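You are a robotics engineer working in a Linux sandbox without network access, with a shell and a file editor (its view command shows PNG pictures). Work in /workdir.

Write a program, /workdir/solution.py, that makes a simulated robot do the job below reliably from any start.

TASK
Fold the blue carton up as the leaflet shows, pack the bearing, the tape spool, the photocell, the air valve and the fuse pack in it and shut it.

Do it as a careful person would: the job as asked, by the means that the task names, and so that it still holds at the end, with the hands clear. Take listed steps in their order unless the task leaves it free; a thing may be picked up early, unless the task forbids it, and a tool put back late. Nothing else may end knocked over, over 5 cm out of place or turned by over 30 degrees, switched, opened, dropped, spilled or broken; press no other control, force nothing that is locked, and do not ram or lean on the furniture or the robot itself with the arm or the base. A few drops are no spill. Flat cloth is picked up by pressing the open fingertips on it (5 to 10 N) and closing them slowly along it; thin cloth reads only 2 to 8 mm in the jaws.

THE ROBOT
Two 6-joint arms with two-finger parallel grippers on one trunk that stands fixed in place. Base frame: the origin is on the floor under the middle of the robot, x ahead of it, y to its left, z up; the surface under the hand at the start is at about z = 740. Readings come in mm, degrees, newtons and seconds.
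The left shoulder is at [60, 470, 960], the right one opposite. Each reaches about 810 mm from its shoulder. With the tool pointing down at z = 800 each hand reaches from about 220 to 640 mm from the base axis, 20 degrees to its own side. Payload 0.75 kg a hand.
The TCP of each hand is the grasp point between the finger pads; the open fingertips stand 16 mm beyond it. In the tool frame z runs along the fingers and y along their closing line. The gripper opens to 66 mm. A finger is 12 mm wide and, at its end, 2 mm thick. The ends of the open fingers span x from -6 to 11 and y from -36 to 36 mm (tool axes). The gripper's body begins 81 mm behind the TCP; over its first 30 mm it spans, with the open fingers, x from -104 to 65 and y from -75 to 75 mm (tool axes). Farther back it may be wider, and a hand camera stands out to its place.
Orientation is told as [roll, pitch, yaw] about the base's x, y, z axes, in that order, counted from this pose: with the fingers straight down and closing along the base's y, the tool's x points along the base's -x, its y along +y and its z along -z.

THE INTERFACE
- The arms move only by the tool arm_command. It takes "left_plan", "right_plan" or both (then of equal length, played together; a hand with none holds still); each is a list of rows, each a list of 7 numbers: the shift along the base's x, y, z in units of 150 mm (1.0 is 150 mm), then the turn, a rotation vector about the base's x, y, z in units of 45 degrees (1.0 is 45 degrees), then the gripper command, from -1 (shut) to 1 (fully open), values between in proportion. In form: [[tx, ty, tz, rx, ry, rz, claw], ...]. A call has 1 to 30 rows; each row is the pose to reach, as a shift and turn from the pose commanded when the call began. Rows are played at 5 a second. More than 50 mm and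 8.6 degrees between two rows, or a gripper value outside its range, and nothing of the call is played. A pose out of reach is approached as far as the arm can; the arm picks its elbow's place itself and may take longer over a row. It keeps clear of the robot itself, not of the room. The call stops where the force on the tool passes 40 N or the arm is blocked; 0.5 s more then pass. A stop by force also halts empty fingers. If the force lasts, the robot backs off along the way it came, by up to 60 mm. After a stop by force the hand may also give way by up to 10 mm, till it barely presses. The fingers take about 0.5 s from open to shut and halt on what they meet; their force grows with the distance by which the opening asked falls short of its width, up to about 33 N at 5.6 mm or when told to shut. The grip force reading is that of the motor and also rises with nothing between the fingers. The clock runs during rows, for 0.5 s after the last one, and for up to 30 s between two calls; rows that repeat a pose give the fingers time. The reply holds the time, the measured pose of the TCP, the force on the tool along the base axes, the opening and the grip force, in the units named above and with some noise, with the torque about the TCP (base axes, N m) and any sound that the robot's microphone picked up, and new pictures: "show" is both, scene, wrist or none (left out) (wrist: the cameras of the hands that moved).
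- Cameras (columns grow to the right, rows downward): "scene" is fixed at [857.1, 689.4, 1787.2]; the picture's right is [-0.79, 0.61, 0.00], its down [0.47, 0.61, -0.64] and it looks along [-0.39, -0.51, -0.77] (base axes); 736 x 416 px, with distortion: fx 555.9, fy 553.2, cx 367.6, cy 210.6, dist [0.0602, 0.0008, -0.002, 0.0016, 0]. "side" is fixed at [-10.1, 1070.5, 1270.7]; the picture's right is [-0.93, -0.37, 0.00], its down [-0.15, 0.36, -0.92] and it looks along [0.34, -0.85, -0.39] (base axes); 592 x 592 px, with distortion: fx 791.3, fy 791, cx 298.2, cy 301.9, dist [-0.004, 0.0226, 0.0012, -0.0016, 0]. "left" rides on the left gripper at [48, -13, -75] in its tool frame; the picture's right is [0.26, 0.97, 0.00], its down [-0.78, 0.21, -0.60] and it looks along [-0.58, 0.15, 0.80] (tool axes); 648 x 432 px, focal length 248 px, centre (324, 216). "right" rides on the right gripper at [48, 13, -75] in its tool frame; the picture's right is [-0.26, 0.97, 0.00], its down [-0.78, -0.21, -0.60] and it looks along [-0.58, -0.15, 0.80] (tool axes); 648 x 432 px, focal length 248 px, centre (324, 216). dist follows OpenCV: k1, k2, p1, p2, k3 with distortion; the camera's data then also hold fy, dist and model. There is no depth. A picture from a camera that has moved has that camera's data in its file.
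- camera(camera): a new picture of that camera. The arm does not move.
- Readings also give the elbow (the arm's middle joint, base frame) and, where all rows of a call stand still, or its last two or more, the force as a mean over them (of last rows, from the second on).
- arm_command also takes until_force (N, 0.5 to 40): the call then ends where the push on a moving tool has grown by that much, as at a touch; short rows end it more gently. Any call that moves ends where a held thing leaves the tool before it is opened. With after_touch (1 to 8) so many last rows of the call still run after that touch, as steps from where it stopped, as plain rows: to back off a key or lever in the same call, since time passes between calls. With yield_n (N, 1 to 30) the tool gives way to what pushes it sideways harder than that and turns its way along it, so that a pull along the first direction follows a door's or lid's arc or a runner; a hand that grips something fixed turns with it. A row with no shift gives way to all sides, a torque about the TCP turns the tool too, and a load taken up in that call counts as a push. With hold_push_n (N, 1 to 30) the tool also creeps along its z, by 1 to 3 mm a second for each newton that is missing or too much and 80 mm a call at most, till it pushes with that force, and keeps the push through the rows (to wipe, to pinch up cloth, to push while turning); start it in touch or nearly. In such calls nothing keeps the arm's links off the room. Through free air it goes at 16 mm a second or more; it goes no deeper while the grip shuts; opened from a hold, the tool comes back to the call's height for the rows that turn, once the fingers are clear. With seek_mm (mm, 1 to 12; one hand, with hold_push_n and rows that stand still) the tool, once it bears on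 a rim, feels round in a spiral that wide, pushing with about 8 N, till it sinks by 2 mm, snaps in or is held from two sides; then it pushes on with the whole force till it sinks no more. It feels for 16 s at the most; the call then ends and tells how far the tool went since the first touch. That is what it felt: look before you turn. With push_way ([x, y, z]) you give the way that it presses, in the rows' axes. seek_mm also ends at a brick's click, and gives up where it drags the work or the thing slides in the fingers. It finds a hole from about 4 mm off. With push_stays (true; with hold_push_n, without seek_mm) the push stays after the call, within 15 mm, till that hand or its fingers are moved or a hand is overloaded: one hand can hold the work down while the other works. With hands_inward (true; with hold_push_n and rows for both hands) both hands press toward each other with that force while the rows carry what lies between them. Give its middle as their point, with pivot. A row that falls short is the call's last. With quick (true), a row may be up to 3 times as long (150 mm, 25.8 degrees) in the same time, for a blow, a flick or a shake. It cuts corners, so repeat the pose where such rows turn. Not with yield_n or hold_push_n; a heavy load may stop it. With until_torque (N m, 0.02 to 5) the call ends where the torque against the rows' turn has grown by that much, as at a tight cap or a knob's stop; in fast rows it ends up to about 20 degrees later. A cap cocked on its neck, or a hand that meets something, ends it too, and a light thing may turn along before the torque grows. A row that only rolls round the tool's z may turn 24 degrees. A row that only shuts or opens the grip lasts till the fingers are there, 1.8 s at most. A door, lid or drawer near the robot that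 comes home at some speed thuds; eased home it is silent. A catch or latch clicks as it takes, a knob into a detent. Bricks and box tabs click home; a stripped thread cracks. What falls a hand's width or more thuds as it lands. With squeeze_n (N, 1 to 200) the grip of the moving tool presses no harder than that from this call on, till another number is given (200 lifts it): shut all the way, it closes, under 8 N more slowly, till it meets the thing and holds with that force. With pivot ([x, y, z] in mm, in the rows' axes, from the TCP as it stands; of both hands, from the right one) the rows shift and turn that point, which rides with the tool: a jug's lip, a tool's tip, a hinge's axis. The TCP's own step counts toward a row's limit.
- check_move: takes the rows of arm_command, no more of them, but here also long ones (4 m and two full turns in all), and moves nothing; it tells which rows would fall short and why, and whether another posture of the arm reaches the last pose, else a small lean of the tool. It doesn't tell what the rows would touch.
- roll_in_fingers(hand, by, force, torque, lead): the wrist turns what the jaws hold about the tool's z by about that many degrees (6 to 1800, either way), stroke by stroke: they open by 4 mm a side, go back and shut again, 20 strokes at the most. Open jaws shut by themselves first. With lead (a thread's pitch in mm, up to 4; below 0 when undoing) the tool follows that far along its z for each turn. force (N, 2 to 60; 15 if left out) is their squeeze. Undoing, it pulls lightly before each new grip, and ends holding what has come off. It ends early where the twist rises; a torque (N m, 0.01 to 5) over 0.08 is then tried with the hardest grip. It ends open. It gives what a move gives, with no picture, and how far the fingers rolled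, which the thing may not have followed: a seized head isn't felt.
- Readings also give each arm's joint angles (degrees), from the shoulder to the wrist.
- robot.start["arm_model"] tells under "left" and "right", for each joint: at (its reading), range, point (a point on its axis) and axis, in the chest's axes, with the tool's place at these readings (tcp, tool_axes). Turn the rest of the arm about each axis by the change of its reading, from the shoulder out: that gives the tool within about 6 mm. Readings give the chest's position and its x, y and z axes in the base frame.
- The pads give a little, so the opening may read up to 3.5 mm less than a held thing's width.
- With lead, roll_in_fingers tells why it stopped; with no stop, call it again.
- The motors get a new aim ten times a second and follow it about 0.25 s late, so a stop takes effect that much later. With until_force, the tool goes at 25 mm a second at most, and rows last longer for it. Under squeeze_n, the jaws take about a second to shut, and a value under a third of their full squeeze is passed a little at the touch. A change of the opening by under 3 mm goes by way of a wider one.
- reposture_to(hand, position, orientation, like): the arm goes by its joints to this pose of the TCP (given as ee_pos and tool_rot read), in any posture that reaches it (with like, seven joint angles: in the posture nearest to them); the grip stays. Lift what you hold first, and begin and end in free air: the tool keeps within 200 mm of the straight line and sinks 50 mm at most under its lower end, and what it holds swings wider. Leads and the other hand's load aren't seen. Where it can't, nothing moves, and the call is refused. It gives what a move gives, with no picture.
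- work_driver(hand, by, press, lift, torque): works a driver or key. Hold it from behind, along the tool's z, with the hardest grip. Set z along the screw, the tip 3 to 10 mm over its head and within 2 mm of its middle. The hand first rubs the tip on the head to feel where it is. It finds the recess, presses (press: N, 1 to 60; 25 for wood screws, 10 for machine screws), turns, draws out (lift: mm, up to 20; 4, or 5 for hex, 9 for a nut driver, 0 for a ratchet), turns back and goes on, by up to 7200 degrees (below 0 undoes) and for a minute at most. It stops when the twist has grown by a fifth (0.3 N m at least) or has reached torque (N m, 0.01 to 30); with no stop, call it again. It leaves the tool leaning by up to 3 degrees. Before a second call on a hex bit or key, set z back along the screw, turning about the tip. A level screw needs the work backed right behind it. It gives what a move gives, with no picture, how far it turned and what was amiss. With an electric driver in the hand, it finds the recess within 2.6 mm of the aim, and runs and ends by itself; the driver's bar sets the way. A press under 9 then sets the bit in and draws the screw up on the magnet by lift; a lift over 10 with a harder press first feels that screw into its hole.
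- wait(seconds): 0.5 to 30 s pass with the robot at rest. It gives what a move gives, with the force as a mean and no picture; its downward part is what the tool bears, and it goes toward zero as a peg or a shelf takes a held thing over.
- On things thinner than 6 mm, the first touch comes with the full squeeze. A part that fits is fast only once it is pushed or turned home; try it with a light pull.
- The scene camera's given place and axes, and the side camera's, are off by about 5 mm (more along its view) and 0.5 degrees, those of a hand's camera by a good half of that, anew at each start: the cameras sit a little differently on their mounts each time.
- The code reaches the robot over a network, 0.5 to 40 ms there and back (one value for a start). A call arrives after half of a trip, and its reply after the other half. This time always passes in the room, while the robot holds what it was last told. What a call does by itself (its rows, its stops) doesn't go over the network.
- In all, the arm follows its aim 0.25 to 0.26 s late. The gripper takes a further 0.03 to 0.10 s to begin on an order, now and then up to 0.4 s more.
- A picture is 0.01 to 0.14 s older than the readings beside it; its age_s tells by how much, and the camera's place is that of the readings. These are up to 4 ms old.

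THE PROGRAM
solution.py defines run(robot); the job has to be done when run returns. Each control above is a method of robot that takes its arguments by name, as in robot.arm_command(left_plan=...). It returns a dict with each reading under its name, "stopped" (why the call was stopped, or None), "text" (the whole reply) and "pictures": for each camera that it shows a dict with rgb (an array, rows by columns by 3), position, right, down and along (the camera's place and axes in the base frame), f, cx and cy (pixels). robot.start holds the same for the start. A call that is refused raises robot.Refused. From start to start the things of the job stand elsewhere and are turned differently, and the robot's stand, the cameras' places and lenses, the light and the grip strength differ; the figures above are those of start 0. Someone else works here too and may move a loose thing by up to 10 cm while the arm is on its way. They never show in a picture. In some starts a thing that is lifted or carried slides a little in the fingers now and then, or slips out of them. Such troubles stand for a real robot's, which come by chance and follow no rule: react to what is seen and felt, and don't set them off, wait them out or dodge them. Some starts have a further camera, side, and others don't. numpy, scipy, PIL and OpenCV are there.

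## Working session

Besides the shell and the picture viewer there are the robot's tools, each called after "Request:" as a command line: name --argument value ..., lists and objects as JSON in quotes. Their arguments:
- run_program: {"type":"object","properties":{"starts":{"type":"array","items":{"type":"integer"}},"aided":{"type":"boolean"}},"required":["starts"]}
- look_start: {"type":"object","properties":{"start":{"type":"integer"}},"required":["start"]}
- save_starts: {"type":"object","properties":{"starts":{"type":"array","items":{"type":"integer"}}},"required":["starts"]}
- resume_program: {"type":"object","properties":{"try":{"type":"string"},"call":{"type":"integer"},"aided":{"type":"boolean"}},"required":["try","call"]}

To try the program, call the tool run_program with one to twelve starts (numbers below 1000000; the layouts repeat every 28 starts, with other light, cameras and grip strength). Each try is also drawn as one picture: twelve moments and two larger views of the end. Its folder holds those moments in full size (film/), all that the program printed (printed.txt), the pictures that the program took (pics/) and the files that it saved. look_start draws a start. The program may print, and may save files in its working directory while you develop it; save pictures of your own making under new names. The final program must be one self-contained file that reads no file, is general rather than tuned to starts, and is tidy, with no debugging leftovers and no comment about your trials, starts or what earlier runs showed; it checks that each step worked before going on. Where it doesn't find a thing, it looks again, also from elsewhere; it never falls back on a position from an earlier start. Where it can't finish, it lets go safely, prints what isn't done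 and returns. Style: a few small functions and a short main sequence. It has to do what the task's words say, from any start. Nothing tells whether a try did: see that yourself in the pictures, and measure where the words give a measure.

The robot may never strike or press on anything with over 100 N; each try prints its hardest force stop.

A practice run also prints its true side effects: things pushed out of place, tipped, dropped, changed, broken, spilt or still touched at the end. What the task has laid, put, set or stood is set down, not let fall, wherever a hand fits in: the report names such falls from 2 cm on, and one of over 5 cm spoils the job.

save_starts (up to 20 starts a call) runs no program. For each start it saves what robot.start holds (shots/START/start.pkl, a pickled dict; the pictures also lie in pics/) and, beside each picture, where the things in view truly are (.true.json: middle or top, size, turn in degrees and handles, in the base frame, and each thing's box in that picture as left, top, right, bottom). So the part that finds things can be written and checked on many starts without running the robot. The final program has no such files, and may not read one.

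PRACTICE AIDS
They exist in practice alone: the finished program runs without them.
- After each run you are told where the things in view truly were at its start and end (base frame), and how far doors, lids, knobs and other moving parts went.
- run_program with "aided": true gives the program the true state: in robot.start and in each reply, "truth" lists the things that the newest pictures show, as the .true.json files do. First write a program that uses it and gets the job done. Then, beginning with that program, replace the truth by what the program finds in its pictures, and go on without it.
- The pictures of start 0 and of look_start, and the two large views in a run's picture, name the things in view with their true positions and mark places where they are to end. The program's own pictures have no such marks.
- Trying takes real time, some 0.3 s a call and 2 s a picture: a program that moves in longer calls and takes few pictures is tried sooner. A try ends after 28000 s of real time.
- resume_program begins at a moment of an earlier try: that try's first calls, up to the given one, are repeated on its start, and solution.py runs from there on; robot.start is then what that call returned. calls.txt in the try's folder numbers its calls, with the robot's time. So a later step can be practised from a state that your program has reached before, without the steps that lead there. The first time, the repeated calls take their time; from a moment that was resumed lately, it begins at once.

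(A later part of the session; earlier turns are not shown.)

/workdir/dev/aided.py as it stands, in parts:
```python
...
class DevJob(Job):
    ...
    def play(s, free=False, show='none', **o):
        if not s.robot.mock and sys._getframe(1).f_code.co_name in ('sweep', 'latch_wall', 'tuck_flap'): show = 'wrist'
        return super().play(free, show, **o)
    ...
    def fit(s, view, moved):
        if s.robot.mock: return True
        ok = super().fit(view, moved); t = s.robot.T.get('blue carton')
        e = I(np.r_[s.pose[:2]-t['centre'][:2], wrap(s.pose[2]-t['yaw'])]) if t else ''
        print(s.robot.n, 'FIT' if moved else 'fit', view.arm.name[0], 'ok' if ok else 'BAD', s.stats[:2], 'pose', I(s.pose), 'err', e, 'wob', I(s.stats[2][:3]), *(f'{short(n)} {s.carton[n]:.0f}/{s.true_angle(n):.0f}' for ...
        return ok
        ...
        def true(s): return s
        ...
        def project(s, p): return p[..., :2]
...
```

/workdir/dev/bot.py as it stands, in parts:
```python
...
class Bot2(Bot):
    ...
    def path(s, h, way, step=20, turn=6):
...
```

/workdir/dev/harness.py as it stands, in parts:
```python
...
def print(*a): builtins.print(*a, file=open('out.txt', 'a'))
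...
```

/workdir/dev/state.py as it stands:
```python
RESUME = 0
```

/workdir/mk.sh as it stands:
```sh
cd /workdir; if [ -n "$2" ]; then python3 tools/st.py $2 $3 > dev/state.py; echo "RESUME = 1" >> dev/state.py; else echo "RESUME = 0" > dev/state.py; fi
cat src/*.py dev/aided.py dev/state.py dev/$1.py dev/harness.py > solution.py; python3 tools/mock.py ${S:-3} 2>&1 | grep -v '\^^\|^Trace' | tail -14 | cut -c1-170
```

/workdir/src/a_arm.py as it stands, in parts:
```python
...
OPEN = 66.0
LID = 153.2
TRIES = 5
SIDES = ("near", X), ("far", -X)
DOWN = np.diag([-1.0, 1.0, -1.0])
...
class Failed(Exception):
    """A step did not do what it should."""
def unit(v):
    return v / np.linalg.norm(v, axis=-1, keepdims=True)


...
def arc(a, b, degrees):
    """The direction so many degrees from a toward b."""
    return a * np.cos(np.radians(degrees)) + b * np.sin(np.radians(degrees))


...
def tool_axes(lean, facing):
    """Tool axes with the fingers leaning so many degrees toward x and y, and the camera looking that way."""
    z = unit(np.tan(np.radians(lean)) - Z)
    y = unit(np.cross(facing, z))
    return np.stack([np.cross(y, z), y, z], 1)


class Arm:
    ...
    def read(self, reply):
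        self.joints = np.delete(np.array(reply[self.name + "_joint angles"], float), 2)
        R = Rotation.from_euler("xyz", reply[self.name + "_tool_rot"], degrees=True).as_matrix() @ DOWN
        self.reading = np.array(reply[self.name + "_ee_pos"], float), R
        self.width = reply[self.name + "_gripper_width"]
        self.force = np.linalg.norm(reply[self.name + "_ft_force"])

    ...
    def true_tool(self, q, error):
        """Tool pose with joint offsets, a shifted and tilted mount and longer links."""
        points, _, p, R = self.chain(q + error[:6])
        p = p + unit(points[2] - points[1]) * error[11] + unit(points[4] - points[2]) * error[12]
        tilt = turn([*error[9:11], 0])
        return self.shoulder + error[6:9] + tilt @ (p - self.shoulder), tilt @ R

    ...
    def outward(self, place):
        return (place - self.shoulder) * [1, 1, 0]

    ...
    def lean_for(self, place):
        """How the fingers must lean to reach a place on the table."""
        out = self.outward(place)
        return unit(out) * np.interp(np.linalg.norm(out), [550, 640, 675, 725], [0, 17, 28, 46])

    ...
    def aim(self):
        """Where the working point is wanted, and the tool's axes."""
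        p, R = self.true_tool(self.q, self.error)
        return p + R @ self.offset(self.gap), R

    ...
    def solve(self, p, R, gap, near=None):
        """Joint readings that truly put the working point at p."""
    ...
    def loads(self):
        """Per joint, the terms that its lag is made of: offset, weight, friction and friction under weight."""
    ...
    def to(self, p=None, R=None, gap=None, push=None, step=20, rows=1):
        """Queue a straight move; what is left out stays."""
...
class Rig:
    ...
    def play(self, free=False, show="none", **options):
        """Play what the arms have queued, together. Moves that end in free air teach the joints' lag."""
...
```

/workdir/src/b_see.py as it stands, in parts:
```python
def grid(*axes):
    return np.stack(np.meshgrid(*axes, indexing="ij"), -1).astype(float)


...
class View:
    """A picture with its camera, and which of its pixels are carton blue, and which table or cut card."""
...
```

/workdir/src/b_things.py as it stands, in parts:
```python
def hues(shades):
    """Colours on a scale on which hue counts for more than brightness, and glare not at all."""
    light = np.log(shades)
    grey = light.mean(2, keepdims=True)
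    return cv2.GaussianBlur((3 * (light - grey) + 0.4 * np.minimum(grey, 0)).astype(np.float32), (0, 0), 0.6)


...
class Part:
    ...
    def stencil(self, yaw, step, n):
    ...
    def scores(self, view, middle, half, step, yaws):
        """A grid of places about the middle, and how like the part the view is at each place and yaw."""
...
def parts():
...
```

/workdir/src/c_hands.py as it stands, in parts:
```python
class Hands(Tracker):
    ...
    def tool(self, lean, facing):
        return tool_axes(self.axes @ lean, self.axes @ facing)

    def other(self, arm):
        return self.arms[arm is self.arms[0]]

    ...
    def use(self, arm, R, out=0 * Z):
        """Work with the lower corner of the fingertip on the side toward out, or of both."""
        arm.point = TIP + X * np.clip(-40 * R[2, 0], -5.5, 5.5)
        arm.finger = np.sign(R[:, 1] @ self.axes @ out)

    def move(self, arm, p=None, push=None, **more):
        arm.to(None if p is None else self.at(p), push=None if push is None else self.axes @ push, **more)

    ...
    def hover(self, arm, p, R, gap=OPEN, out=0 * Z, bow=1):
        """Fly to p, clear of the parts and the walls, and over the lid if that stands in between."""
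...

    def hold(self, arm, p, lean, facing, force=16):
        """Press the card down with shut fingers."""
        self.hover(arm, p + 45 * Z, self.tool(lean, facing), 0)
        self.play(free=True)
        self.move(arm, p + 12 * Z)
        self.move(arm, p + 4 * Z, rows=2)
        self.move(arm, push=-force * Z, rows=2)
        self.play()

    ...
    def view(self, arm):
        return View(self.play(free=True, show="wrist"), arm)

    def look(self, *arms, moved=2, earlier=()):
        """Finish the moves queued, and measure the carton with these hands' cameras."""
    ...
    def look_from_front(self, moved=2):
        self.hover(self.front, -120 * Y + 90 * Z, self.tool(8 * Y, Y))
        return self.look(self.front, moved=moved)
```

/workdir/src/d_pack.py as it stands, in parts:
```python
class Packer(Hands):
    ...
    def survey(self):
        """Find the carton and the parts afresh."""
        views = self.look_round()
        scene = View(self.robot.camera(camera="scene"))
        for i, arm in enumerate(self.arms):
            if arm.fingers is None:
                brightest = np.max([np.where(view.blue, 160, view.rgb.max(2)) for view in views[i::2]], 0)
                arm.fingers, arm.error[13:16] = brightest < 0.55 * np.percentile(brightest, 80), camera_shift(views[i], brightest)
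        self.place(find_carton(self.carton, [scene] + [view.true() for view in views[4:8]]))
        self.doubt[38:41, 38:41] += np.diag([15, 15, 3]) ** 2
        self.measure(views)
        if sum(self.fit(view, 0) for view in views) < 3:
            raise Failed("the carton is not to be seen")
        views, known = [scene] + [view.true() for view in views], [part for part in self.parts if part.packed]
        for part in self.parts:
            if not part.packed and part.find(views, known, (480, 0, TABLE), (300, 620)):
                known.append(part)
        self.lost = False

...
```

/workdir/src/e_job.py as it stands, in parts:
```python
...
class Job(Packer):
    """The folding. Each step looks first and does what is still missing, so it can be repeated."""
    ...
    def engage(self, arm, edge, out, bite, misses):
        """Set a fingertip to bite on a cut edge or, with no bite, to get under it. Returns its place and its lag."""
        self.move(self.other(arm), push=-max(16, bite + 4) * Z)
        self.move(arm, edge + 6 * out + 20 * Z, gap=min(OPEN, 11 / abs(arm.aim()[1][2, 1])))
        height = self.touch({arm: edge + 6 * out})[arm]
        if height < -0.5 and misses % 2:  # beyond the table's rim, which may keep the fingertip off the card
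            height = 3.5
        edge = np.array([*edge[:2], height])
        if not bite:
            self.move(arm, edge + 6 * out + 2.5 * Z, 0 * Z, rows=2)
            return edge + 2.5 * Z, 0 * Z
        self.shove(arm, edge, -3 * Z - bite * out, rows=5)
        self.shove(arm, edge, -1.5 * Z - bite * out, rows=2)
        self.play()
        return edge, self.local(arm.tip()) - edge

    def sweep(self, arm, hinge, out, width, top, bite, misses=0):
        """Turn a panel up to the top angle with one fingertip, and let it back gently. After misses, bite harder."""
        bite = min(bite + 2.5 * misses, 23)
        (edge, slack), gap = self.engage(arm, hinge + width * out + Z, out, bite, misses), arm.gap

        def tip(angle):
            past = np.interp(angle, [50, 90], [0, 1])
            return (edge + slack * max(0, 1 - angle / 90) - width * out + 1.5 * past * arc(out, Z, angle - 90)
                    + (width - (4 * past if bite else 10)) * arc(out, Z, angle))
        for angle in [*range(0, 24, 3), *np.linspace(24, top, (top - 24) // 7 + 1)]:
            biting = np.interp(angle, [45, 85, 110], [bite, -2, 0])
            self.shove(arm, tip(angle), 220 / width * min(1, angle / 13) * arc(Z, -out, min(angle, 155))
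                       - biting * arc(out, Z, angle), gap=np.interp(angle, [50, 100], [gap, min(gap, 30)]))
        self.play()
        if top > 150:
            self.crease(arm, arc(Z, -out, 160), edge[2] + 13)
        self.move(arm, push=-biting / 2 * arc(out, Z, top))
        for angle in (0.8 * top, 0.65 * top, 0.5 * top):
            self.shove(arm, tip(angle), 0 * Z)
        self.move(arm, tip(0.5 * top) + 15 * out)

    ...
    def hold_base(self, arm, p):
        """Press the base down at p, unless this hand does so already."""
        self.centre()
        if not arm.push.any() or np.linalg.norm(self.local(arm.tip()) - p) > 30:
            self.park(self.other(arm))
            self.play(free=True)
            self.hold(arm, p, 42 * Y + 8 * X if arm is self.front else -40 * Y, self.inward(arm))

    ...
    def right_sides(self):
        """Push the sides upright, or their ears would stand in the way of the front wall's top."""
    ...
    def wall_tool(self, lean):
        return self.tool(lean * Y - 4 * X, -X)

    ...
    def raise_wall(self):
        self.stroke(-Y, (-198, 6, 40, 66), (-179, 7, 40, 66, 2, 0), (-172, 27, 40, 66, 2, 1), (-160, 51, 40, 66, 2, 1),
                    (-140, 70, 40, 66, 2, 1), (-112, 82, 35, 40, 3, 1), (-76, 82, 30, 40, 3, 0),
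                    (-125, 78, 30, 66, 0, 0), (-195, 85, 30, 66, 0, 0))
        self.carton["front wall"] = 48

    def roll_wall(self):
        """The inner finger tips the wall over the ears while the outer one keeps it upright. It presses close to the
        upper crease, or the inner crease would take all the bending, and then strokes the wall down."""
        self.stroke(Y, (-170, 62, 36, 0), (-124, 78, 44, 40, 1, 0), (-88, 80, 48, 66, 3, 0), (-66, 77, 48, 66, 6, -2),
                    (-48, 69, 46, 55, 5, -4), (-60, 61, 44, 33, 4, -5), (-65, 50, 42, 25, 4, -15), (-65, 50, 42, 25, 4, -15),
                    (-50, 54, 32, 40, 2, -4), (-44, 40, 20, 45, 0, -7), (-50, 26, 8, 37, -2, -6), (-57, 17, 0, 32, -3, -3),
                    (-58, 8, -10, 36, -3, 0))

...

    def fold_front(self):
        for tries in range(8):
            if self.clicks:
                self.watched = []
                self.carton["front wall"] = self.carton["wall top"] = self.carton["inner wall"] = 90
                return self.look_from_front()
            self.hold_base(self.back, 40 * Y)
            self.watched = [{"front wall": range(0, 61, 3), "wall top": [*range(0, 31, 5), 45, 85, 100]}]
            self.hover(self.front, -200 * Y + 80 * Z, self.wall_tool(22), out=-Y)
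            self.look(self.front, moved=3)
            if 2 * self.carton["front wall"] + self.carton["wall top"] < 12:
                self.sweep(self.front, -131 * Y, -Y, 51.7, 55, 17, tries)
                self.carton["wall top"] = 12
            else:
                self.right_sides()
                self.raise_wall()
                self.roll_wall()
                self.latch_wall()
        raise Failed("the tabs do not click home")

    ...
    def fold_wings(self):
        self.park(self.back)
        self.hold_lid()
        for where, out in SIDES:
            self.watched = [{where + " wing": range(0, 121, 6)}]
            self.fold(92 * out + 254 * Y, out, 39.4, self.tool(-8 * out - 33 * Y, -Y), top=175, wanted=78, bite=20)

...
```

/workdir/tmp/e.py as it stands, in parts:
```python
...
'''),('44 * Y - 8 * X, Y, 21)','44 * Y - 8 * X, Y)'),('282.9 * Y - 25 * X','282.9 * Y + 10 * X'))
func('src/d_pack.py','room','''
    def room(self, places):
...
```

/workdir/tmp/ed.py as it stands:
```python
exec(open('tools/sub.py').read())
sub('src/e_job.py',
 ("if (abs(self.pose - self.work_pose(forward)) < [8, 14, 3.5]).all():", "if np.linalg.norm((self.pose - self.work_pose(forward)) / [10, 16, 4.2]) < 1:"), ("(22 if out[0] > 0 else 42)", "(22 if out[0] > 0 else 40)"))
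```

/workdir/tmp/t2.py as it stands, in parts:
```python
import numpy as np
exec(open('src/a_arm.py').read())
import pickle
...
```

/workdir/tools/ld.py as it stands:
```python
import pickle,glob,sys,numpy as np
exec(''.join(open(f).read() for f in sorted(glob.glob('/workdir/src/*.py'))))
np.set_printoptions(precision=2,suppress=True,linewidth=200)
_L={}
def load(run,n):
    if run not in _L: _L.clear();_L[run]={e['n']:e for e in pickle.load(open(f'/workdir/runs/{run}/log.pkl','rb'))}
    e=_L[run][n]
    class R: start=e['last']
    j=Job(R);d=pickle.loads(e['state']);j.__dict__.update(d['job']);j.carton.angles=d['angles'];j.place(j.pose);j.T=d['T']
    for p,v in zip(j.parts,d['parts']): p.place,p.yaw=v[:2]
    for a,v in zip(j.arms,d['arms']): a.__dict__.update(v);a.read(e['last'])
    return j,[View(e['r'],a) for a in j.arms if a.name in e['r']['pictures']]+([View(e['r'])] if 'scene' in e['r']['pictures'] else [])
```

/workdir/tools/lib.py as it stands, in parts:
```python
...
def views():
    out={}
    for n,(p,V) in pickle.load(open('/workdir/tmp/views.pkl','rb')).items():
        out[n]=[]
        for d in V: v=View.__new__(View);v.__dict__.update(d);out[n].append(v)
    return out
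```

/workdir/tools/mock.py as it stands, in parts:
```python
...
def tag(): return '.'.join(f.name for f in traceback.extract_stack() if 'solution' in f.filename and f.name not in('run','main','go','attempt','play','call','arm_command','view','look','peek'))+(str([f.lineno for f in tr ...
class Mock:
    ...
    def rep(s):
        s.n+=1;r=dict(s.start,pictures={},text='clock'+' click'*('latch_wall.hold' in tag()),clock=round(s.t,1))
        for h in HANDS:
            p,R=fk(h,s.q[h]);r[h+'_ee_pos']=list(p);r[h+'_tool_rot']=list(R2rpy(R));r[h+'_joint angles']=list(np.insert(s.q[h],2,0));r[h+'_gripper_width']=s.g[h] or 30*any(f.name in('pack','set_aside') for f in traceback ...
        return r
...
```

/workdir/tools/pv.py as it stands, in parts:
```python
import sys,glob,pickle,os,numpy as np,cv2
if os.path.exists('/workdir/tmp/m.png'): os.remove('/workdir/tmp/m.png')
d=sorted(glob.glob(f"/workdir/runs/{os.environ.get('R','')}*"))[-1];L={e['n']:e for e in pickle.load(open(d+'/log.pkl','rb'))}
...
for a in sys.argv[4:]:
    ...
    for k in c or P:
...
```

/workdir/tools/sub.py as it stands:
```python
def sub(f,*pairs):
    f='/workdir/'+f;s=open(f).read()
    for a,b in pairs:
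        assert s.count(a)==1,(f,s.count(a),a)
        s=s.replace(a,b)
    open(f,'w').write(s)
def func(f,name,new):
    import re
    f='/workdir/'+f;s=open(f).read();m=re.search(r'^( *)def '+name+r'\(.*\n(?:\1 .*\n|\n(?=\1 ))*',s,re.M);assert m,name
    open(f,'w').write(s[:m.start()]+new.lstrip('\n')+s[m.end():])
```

View /workdir/tmp/m1.png

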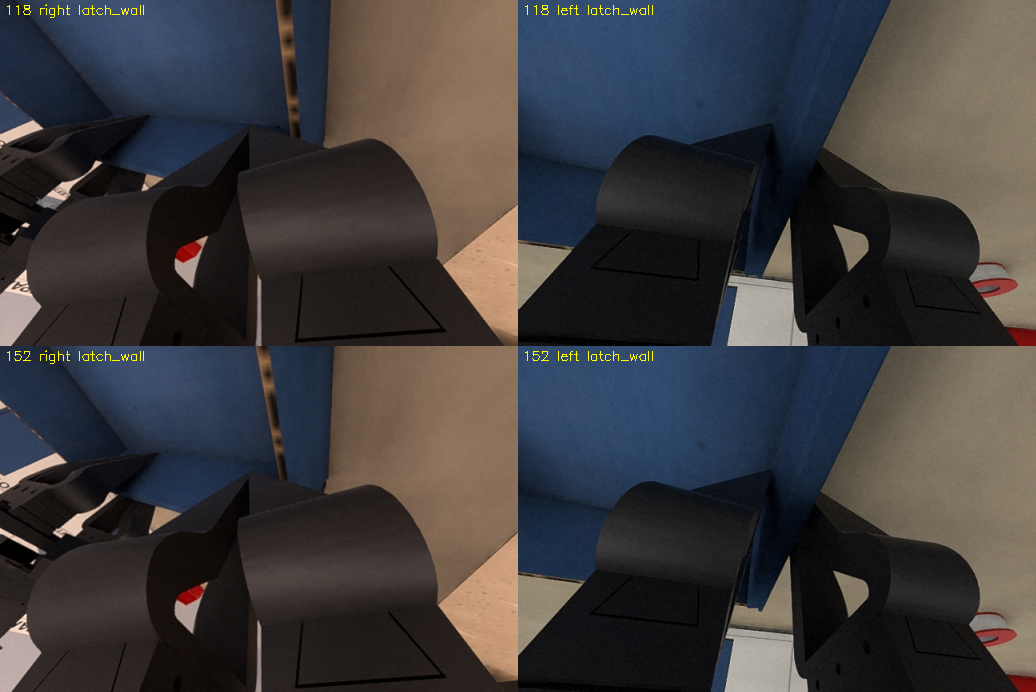

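```bash
cd /workdir && python3 - <<'E'
exec(open('tools/sub.py').read())
func('src/e_job.py','latch_wall','''
    def pinch_wall(self):
        """Pinch the foot of the doubled wall, and rock the tabs into their slots. Tells whether the wall is held."""
        arm = self.front
        self.use(arm, arm.aim()[1])
        for lean in (-10, 0, -10, 0):
            self.move(arm, [-45, -78, 8], -2 * Y, R=self.wall_tool(lean), gap=0, rows=4)
        self.play()
        return 5 < arm.width < 16

    def press_wall(self):
        """One hand presses the tabs home from above, while the other eases its pinch."""
        front, back, p, lean = self.front, self.back, np.array([68, -71, 48]), -32 * X - 14 * Y
        self.hover(back, p + 45 * Z, self.tool(lean, -Y), 0)
        self.fit(self.view(back), 4)
        self.hold(back, p, lean, -Y)
        for force in (22, 26, 30):
            self.move(back, push=-force * Z, rows=3)
            front.to(gap=0, push=0 * Z, rows=3)
            front.to(gap=10, rows=12)
            self.play()
            if self.clicks:
                break
        self.move(back, push=0 * Z)
        self.move(back, [85, -60, 80])
        self.move(back, [85, 60, 90], step=40)
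        self.play()
''')
func('src/e_job.py','fold_front','''
    def note_wall_rolled(self):
        self.watched = []
        self.carton["front wall"] = self.carton["wall top"] = self.carton["inner wall"] = 90

    def fold_front(self):
        for tries in range(8):
            if self.clicks:
                self.note_wall_rolled()
                return self.look_from_front()
            self.hold_base(self.back, 40 * Y)
            self.watched = [{"front wall": [*range(0, 61, 3), 90], "wall top": [*range(0, 31, 5), 45, 85, 100, 175]}]
            self.carton["inner wall"] = 0
            self.hover(self.front, -200 * Y + 80 * Z, self.wall_tool(22), out=-Y)
            self.look(self.front, moved=3)
            if 2 * self.carton["front wall"] + self.carton["wall top"] < 12:
                self.sweep(self.front, -131 * Y, -Y, 51.7, 55, 17, tries)
                self.carton["wall top"] = 12
                continue
            self.right_sides()
            self.raise_wall()
            self.roll_wall()
            if self.pinch_wall():
                self.note_wall_rolled()
                self.press_wall()
            self.front.to(gap=OPEN, push=0 * Z, rows=3)
        raise Failed("the tabs do not click home")
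''')
sub('src/e_job.py',
('push=-max(16, bite + 4) * Z)','push=-np.interp(bite, [16, 20, 23], [HOLD, 24, 26]) * Z)'),
('''        self.move(arm, push=-biting / 2 * arc(out, Z, top))
''','''        self.move(arm, push=-biting / 2 * arc(out, Z, top))
        self.move(self.other(arm), push=-HOLD * Z)
'''),
('wanted=78, bite=20','wanted=78, bite=18'))
sub('src/c_hands.py',('force=16','force=HOLD'))
sub('src/a_arm.py',('LID = 153.2\n','LID = 153.2\nHOLD = 16.0\n'))
sub('dev/aided.py',("'latch_wall'","'pinch_wall'"))
sub('tools/mock.py',("'latch_wall.hold'","'press_wall.hold'"),("'latch' in tag()","'pinch' in tag()"))
E
sh mk.sh all;  sh lg.sh 103 164 0 32 170 | grep -v "lower\|put" | head -30; grep "FIND air\|FIND photo" runs/103_start164/out.txt | head;  grep "FIND air" runs/103_start167/out.txt; grep "FIND photo" runs/103_start168/out.txt
```

```text
ok 222 calls 579 s
  fold_wings.fold.sweep.engage.touch right limit (16, [40, 23, 136, 110, 21, -158])
  fold_wings.fold.sweep.engage right limit (17, [40, 23, 135, 109, 21, -157])
  fold_wings.fold.sweep right limit (18, [40, 23, 135, 108, 21, -156])
  pack.carry_in.put.lower right limit (18, [59, 63, 42, -23, 62, -111])
  pack.carry_in right limit (16, [59, 64, 42, -23, 62, -111])
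0 STEP 0 clear room for the blank 0.0
9 spot r -292,299,66 e 0,0,1 F 5,3,2 w66/0
Could not clear room for the blank: the air valve is not to be seen
10 let_go l 94,12,232 e 1,1,0 F -1,0,-4 w66/0
11 let_go r -270,314,129 e 0,-1,-1 F -9,-8,-2 w66/0
20 spot r -290,298,64 e 1,0,-1 F 9,7,2 w66/0
22 pick r -307,278,9 e 0,0,1 F 11,9,6 w25/33
25 set_aside r -178,518,78 e 0,0,0 F -7,-2,-3 w66/0
26 spot r 39,394,70 e 1,0,0 F -1,0,2 w66/0
27 spot r 45,391,69 e 0,1,0 F 2,5,1 w66/0
29 pick r 46,389,3 e 0,-1,1 F 0,1,4 w39/33
32 set_aside r -28,534,77 e 0,0,-1 F 0,0,-5 w66/0
32 STEP 1 bring the blank within reach 106.2
8 FIND photocell True 0.77 473,384 err 5,3 yaw 2 z [740.0, 759.0] 0
8 FIND air valve True 0.57 672,-229 err 17,0 yaw -8 z [740.0, 761.0] 0
9 FIND air valve False 0.45
19 FIND photocell True 0.85 472,383 err 4,2 yaw 2 z [740.0, 759.0] 0
19 FIND air valve True 0.56 669,-231 err 14,-2 yaw -8 z [740.0, 761.0] 0
20 FIND air valve True 0.65 665,-225 err 10,4 yaw -4 z [740.0, 761.0] 0
25 FIND air valve True 0.74 489,-411 err 4,-2 yaw -2 z [740.0, 761.0] 0
138 FIND photocell True 0.88 471,382 err 3,1 yaw 0 z [740.0, 759.0] 0
138 FIND air valve True 0.71 479,-396 err -6,13 yaw 2 z [740.0, 761.0] 0
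235 FIND photocell True 0.90 473,383 err 5,2 yaw 0 z [740.0, 759.0] 0
8 FIND air valve True 0.83 320,-281 err 5,0 yaw 2 z [740.0, 761.0] 0
9 FIND air valve True 0.80 319,-283 err 4,-2 yaw 0 z [740.0, 761.0] 0
14 FIND air valve True 0.79 331,-415 err 3,-2 yaw -2 z [740.0, 761.0] 0
113 FIND air valve True 0.81 333,-412 err 5,1 yaw 0 z [740.0, 761.0] 0
222 FIND air valve False 0.31
232 FIND air valve True 0.75 275,-454 err 7,1 yaw 2 z [740.0, 761.0] 0
235 FIND air valve True 0.79 272,-456 err 4,-1 yaw 0 z [740.0, 761.0] 0
8 FIND photocell True 0.91 322,236 err -1,-4 yaw 0 z [740.0, 759.0] 0
15 FIND photocell True 0.90 323,235 err 0,-5 yaw 0 z [740.0, 759.0] 0
27 FIND photocell True 0.92 379,259 err -2,-4 yaw 1 z [740.0, 759.0] 0
28 FIND photocell True 0.89 378,258 err -3,-5 yaw 1 z [740.0, 759.0] 0
33 FIND photocell True 0.90 451,368 err -3,-5 yaw 0 z [740.0, 759.0] 0
150 FIND photocell True 0.86 452,367 err -2,-6 yaw 0 z [740.0, 759.0] 0
233 FIND photocell True 0.90 452,367 err -2,-6 yaw 0 z [740.0, 759.0] 0
```

```bash
cd /workdir && R=103_start164 python3 tools/pv.py 2 0.8 - 9 20 25 4:right
```

```text
(no output)
```

View /workdir/tmp/m.png

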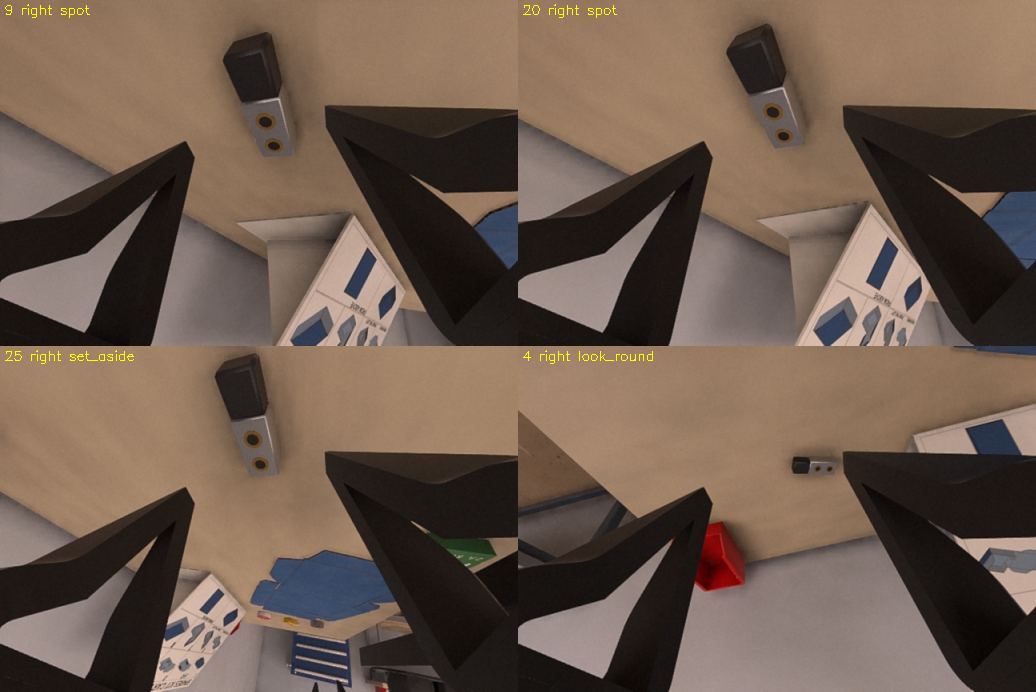

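```bash
cd /workdir && cat > tmp/t.py <<'E'
exec(open('/workdir/tools/ld.py').read())
ims=[]
for n in (9,20,25):
    j,(v,)=load('103_start164',n); p=j.parts[3]; v=v.true()
    mid=p.place if n<25 else np.array([489,-411,740.])
    places,s=p.scores(v,mid,(140,140),3,range(0,360,20))
    i,k,y=np.unravel_index(s.argmax(),s.shape); print(n,'table',v.table,'coarse',places[i,k],20*y,s.max(), s.max((0,1)))
    places,s=p.scores(v,places[i,k],(25,25),1,range(20*y-30,20*y+31,2)); i,k,y2=np.unravel_index(s.argmax(),s.shape); print(places[i,k],20*y-30+2*y2,s.max(), unit(v.position-places[i,k])[2])
    c=places[i,k]; G=grid(c[0]+np.arange(-48,49),c[1]+np.arange(-48,49),[761])[:,:,0]
    top=hues(cv2.remap(v.shades,v.project(G).astype(np.float32),None,cv2.INTER_LINEAR)); st=p.stencil(20*y-30+2*y2,1,48)
    ims.append(np.vstack([top,st]))
    print(cv2.matchTemplate(top,st,cv2.TM_CCOEFF_NORMED), cv2.matchTemplate(top,st,cv2.TM_SQDIFF)/(st**2).sum())
cv2.imwrite('tmp/m.png',cv2.resize(np.clip(np.hstack(ims)[...,::-1]*120+160,0,255).astype(np.uint8),None,fx=3,fy=3))
E
python3 tmp/t.py
```

```text
9 table [152.12 125.83 102.28] coarse [ 669. -214.  740.] 240 0.4873696 [0.28 0.37 0.41 0.48 0.49 0.45 0.4  0.36 0.32 0.26 0.25 0.25 0.49 0.33 0.28 0.23 0.22 0.28]
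[ 668. -214.  740.] 246 0.44921553 0.8077604278955755
[[0.]] [[nan]]
20 table [159.41 131.68 106.88] coarse [ 663. -225.  740.] 240 0.5930944 [0.35 0.41 0.47 0.52 0.54 0.5  0.45 0.41 0.37 0.33 0.32 0.33 0.59 0.53 0.38 0.33 0.29 0.33]
[ 665. -225.  740.] 248 0.64806485 0.8320059766513901
[[0.]] [[nan]]
25 table [166.36 137.24 110.96] coarse [ 492. -405.  740.] 280 0.7112479 [0.39 0.46 0.5  0.55 0.59 0.6  0.55 0.49 0.44 0.41 0.37 0.38 0.39 0.55 0.71 0.43 0.4  0.37]
[ 492. -405.  740.] 274 0.72696364 0.8669357213707718
[[0.]] [[nan]]<string>:563: RuntimeWarning: divide by zero encountered in log
<string>:565: RuntimeWarning: invalid value encountered in subtract
/workdir/tmp/t.py:13: RuntimeWarning: invalid value encountered in cast
  cv2.imwrite('tmp/m.png',cv2.resize(np.clip(np.hstack(ims)[...,::-1]*120+160,0,255).astype(np.uint8),None,fx=3,fy=3))
```

View /workdir/tmp/m.png

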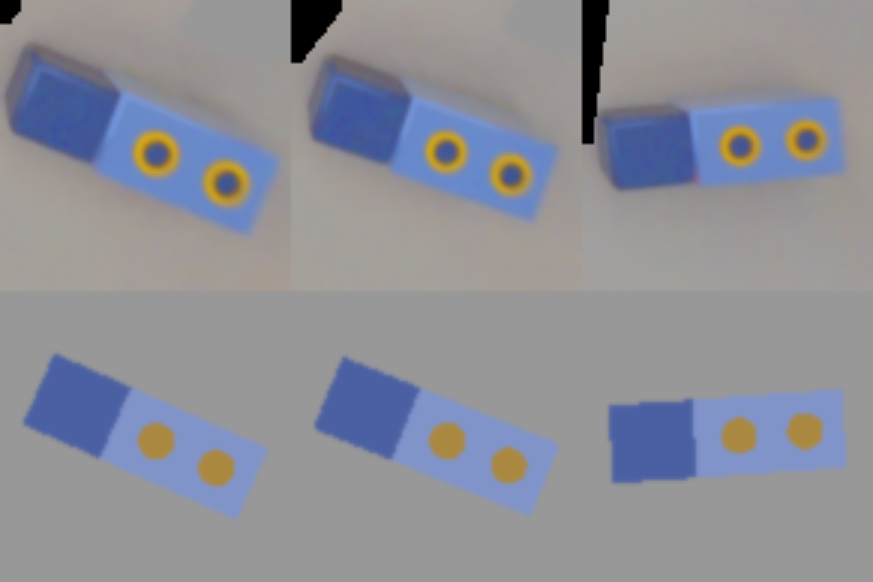

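```bash
cd /workdir && grep " fit " runs/103_start164/out.txt | head -20 | cut -c1-90; cat > tmp/t.py <<'E'
exec(open('/workdir/tools/ld.py').read())
np.set_printoptions(precision=1)
for n in (9,20,36,100,280):
    j,_=load('103_start164',n)
    for a in j.arms: print(n,a.name[0],a.error)
    if n==9: print('sd',np.sqrt(j.doubt.diagonal()[19:38]))
E
python3 tmp/t.py; ls tools
```

```text
8 fit l ok (153, 143) pose 443,124,169 err 11,6,5 wob -0,-0,0
8 fit r ok (53, 45) pose 442,123,169 err 10,5,5 wob 0,0,-0
8 fit l ok (107, 97) pose 447,124,166 err 15,6,2 wob -0,0,-0
8 fit r BAD (13, 0) pose 447,124,166 err 15,6,2 wob -1,0,-0
8 fit l ok (200, 189) pose 441,129,165 err 9,11,1 wob 0,-0,-0
8 fit r ok (48, 44) pose 439,127,165 err 7,9,1 wob -0,0,0
8 fit l ok (229, 218) pose 440,127,165 err 8,9,1 wob -0,-0,-0
8 fit r ok (191, 122) pose 440,125,165 err 8,7,1 wob 0,0,0
8 fit l ok (224, 213) pose 441,125,165 err 9,7,1 wob -0,-0,0
8 fit r BAD (77, -39) pose 441,125,165 err 9,7,1 wob 0,0,-1
19 fit l ok (146, 139) pose 442,125,165 err 10,7,1 wob 0,0,0
19 fit r ok (60, 45) pose 444,125,166 err 12,7,2 wob -1,0,-0
19 fit l ok (82, 73) pose 444,124,166 err 12,6,2 wob 0,0,0
19 fit r BAD (0, 0) pose 444,124,166 err 12,6,2 wob 0,0,0
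19 fit l ok (141, 140) pose 444,124,166 err 12,6,2 wob 0,-0,-0
19 fit r ok (29, 23) pose 444,124,166 err 12,6,2 wob 0,0,0
19 fit l ok (246, 232) pose 444,124,165 err 12,6,1 wob 0,0,-0
19 fit r ok (296, 273) pose 441,124,165 err 9,6,1 wob 0,-0,0
19 fit l ok (235, 215) pose 441,124,165 err 9,6,1 wob 0,-0,0
19 fit r ok (173, 149) pose 440,124,165 err 8,6,1 wob -1,-0,-1
9 l [-0.7  0.3 -0.3 -2.2  0.2 -5.3 -1.6 -3.4  1.7  0.1 -0.1  1.   0.8 -1.2  0.4 -2.8 -0.2 -0.1  0.1]
9 r [-1.2 -0.9 -1.7  3.9  1.4  1.   0.8  2.2 -4.2  0.1 -0.2 -1.7 -0.1 -5.4  0.8  4.8 -0.4  0.2  0. ]
sd [0.5 0.7 0.8 0.4 0.6 0.6 4.6 4.  2.7 0.4 0.5 1.9 2.  0.5 0.4 0.8 0.2 0.2 0.3]
20 l [-0.7  0.2 -0.3 -2.2  0.2 -5.3 -2.8 -4.7  1.8  0.2 -0.1  0.9  0.8 -1.2  0.3 -2.8 -0.2 -0.1  0.1]
20 r [-2.  -0.3 -0.7  4.1  0.5 -2.7  2.2  3.6 -2.7  0.1 -0.4 -0.7  0.9 -5.8  0.7  4.8 -0.5 -0.1 -0. ]
36 l [-0.6 -0.3  0.3 -2.2  0.1 -5.3 -2.2 -1.8  0.2  0.2 -0.   2.6  1.8 -1.3  0.3 -2.8 -0.2 -0.1  0.1]
36 r [-1.4  0.3 -1.1  4.3  0.4 -2.7  1.6  0.4 -1.7 -0.  -0.4  0.8  1.3 -5.9  0.7  4.8 -0.4 -0.1 -0. ]
100 l [-0.6 -0.1  0.1 -2.3  0.2 -5.5 -2.8 -2.2 -0.1  0.1 -0.1  1.6  2.5 -1.2  0.3 -2.9 -0.1 -0.   0.1]
100 r [-1.6  0.5 -0.5  4.3 -0.3 -3.4  2.2  0.9 -0.   0.3 -0.6  0.5  0.7 -6.   0.6  5.  -0.3  0.   0. ]
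280 l [-0.2 -0.4  0.1 -2.2  0.3 -5.5 -3.5 -1.6 -2.   0.1 -0.   2.2  2.5 -1.1  0.3 -2.6 -0.2 -0.1  0.1]
280 r [-1.6 -0.   0.5  4.4 -0.7 -3.8  3.2  0.6  1.5  0.3 -0.5 -0.6  0.3 -6.   0.6  4.8 -0.1 -0.  -0. ]
ba.py
blk.py
calfit.py
carve.py
ck.py
clr.py
crops.py
errm.py
evfind.py
evset.py
evtray.py
frc.py
fw.py
geo.py
jdump.py
jfit.py
ld.py
lib.py
lip.py
mkset.py
mock.py
mont.py
nl.py
ov.py
path.py
pry.py
pry2.py
pv.py
relax.py
shut.py
slots.py
st.py
sub.py
trk.py
```

```bash
cd /workdir && cat tools/ov.py tools/evset.py | head -70; ls sets* 2>/dev/null | head; R=103_start164 python3 tools/pv.py 3 0.55 - 3:right 4:right 5:right 6:right 7:right 7:left
```

```text
exec(open('/workdir/tools/ld.py').read())
T=[]
for a in sys.argv[1:]:
    run,n=a.split(':'); j,V=load(run,int(n)+1); _,V=load(run,int(n)); v=V[-1]; v.arm=[a for a in j.arms if a.name==v.arm.name][0]
    im=np.clip(v.rgb-8,0,255).astype(np.uint8)[...,::-1].copy(); im[v.warm]=im[v.warm]*0.7+[0,60,75]; _,_,px,nr=j.carton.edges(j.placed(v,j.state())); off,f=v.blue_ends(px,nr,8)
    for p,k in zip(px,f):
        if abs(p).max()<999: cv2.circle(im,tuple(int(x) for x in p),2,(0,255,0) if k else (0,0,255),-1)
    cv2.putText(im,a,(4,14),0,.5,(0,255,255)); T.append(cv2.resize(im,None,fx=.8,fy=.8,interpolation=cv2.INTER_AREA))
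T+=[T[0]*0]*(len(T)%2); cv2.imwrite('/workdir/tmp/m.png',np.vstack([np.hstack(T[i:i+2]) for i in range(0,len(T),2)]))
exec(open('/workdir/tools/ld.py').read())
S=pickle.load(open('/workdir/tmp/set.pkl','rb'))
def mk(d):
    v=View.__new__(View);v.__dict__.update(d);v.rgb=d['rgb'].astype(np.float32)+8;red,_,blue=v.rgb.transpose(2,0,1);v.tint,v.blue,v.warm=blue-red,blue>1.45*red,(red>1.1*blue)&(red>85);return v
import types
def views_of(V):
    W=[mk(d) for d in V]
    for i in (1,2):
        b=np.max([np.where(v.blue,160,v.rgb.max(2)) for v in W[i::2]],0);a=types.SimpleNamespace(fingers=b<0.55*np.percentile(b,80))
        for v in W[i::2]: v.arm=a
    return W
```

View /workdir/tmp/m.png

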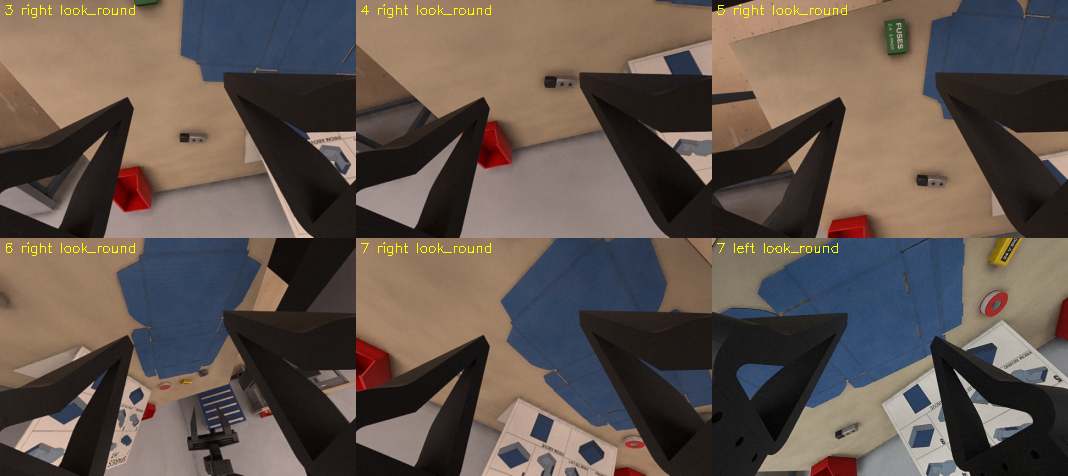

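```bash
cd /workdir && df -h . | tail -1; du -sh runs; nproc; mkdir -p tmp/sv && cat > tools/mksv.py <<'E'
import pickle,glob,os,sys
for d in sorted(glob.glob('/workdir/runs/09[2-7]*')+glob.glob('/workdir/runs/1[0-9][0-9]*')):
    run=os.path.basename(d); f=f'/workdir/tmp/sv/{run}.pkl'
    if os.path.exists(f) or not os.path.exists(d+'/log.pkl') or not os.path.exists(d+'/out.txt'): continue
    o=open(d+'/out.txt').read()
    if 'DONE' not in o or '0 STEP 0' not in o: continue
    L=pickle.load(open(d+'/log.pkl','rb'))
    e=[e for e in L if e['tag']=='fold_front'][0]
    pickle.dump(dict(start=L[0]['r'],replies=[x['r'] for x in L[3:9]],final=[a['error'] for a in pickle.loads(L[-1]['state'])['arms']]),open(f,'wb'))
E
python3 tools/mksv.py; ls tmp/sv | wc -l; cat > tools/evsv.py <<'E'
import os; os.environ['OMP_NUM_THREADS']=os.environ['OPENBLAS_NUM_THREADS']='1'
exec(open('/workdir/tools/ld.py').read())
np.set_printoptions(precision=0)
def one(f):
    d=pickle.load(open(f,'rb'))
    class R:
        start=d['start']
        def camera(camera): return d['replies'][5]
    j=Job(R); j.look_round=lambda: [View(r,a) for r in d['replies'][:5] for a in j.arms]; j.parts=[]
    st=[]; fit=j.fit
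    def f2(v,m): ok=fit(v,m); st.append((v.arm.name[0],ok,*j.stats[:2])); return ok
    j.fit=f2; j.survey(); o=[]; E=[]
    for a,fin in zip(j.arms,d['final']):
        e=[]
        for p in ([600,250*a.side,745],[350,350*a.side,745],[420,100*a.side,745]):
            p=np.array(p,float); q=a.solve(p,tool_axes(a.lean_for(p),unit(a.outward(p))),66); e.append(a.true_tool(q,fin)[0]-a.true_tool(q,a.error)[0])
        E.append(np.array(e))
    E=np.array(E); z=abs(E[...,2]).max(); rel=np.linalg.norm((E[0,2]-E[1,2])[:2]); w=max(abs(a.error-fin)[3:6].max() for a,fin in zip(j.arms,d['final']))
    return z,rel,w,f"{f[-16:-4]} z {z:.0f} rel {rel:.0f} wrist {w:.1f} "+' '.join(f'{a}{n}/{g}' for a,ok,n,g in st if n>25 and g<0.8*n)
from multiprocessing import Pool
r=Pool(2).map(one,sorted(glob.glob('/workdir/tmp/sv/*.pkl')))
for x in r:
    if x[0]>6 or x[1]>9 or x[2]>1.5 or '/' in x[3]: print(x[3])
A=np.array([x[:3] for x in r]); print('rms',np.sqrt((A**2).mean(0)).round(2).tolist(),'max',A.max(0).round(1).tolist())
E
time python3 tools/evsv.py
```

```text
/dev/vda        252G   22G   60G  28% /
18G	runs
2
30
092_start113 z 21 rel 21 wrist 2.2 
092_start114 z 14 rel 10 wrist 1.3 
092_start117 z 20 rel 15 wrist 1.6 l159/120
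092_start124 z 10 rel 9 wrist 1.5 l43/15
092_start137 z 16 rel 12 wrist 1.8 r157/86
093_start139 z 11 rel 15 wrist 3.1 
093_start150 z 14 rel 12 wrist 3.3 
093_start153 z 20 rel 7 wrist 1.9 l108/-20
093_start163 z 47 rel 39 wrist 4.8 
095_start140 z 34 rel 21 wrist 2.1 r95/-37
095_start143 z 22 rel 20 wrist 2.5 r144/100
095_start144 z 10 rel 11 wrist 1.5 
095_start153 z 16 rel 20 wrist 2.6 l113/-11
096_start138 z 15 rel 36 wrist 2.7 
096_start146 z 19 rel 8 wrist 2.9 l32/-208
096_start148 z 34 rel 32 wrist 2.4 r81/59 r135/60
096_start151 z 21 rel 14 wrist 4.5 r60/47
096_start154 z 20 rel 7 wrist 1.5 
096_start155 z 14 rel 11 wrist 1.9 
097_start156 z 17 rel 15 wrist 1.9 
097_start157 z 11 rel 6 wrist 3.9 
097_start158 z 7 rel 3 wrist 2.5 
097_start159 z 17 rel 28 wrist 2.0 
097_start160 z 15 rel 21 wrist 1.7 r38/23
103_start164 z 3 rel 14 wrist 4.5 r54/42 r49/38 r26/-184
103_start165 z 15 rel 8 wrist 1.4 
103_start166 z 16 rel 18 wrist 2.1 
103_start167 z 13 rel 4 wrist 2.5 
103_start168 z 25 rel 32 wrist 2.2 r110/-9
103_start169 z 10 rel 33 wrist 1.3 
rms [19.46, 19.34, 2.59] max [47.2, 38.7, 4.8]
real	1m10.105s
user	2m5.682s
sys	0m8.334s
```

```bash
cd /workdir && sed -i "s/\[View(r,a) for r in/[a.read(r) or View(r,a) for r in/" tools/evsv.py && python3 tools/evsv.py && python3 - <<'E'
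exec(open('tools/sub.py').read())
sub('src/d_pack.py',('self.fit(view, 0) for view in views)','self.fit(view, 0) for view in sorted(views, key=lambda view: -view.blue.sum()))'))
E
echo; python3 tools/evsv.py
```

```text
092_start117 z 1 rel 1 wrist 0.1 l162/126
103_start164 z 10 rel 6 wrist 4.8 r191/122 r77/-39
rms [2.5, 1.66, 0.89] max [10.4, 6.5, 4.8]

092_start117 z 1 rel 1 wrist 0.1 l162/126
rms [1.66, 1.2, 0.2] max [2.6, 2.6, 0.3]
```

```bash
cd /workdir && python3 - <<'E'
exec(open('tools/sub.py').read())
sub('src/d_pack.py',('''        if sum(self.fit(view, 0) for view in sorted(views, key=lambda view: -view.blue.sum())) < 3:
''','''        views.sort(key=lambda view: -view.blue.sum())
        if sum(self.fit(view, 0) for view in views) < 3:
'''))
E
sh mk.sh all
```

```text
ok 222 calls 579 s
  fold_wings.fold.sweep.engage.touch right limit (16, [40, 23, 136, 110, 21, -158])
  fold_wings.fold.sweep.engage right limit (17, [40, 23, 135, 109, 21, -157])
  fold_wings.fold.sweep right limit (18, [40, 23, 135, 108, 21, -156])
  pack.carry_in.put.lower right limit (18, [59, 63, 42, -23, 62, -111])
  pack.carry_in right limit (16, [59, 64, 42, -23, 62, -111])
```

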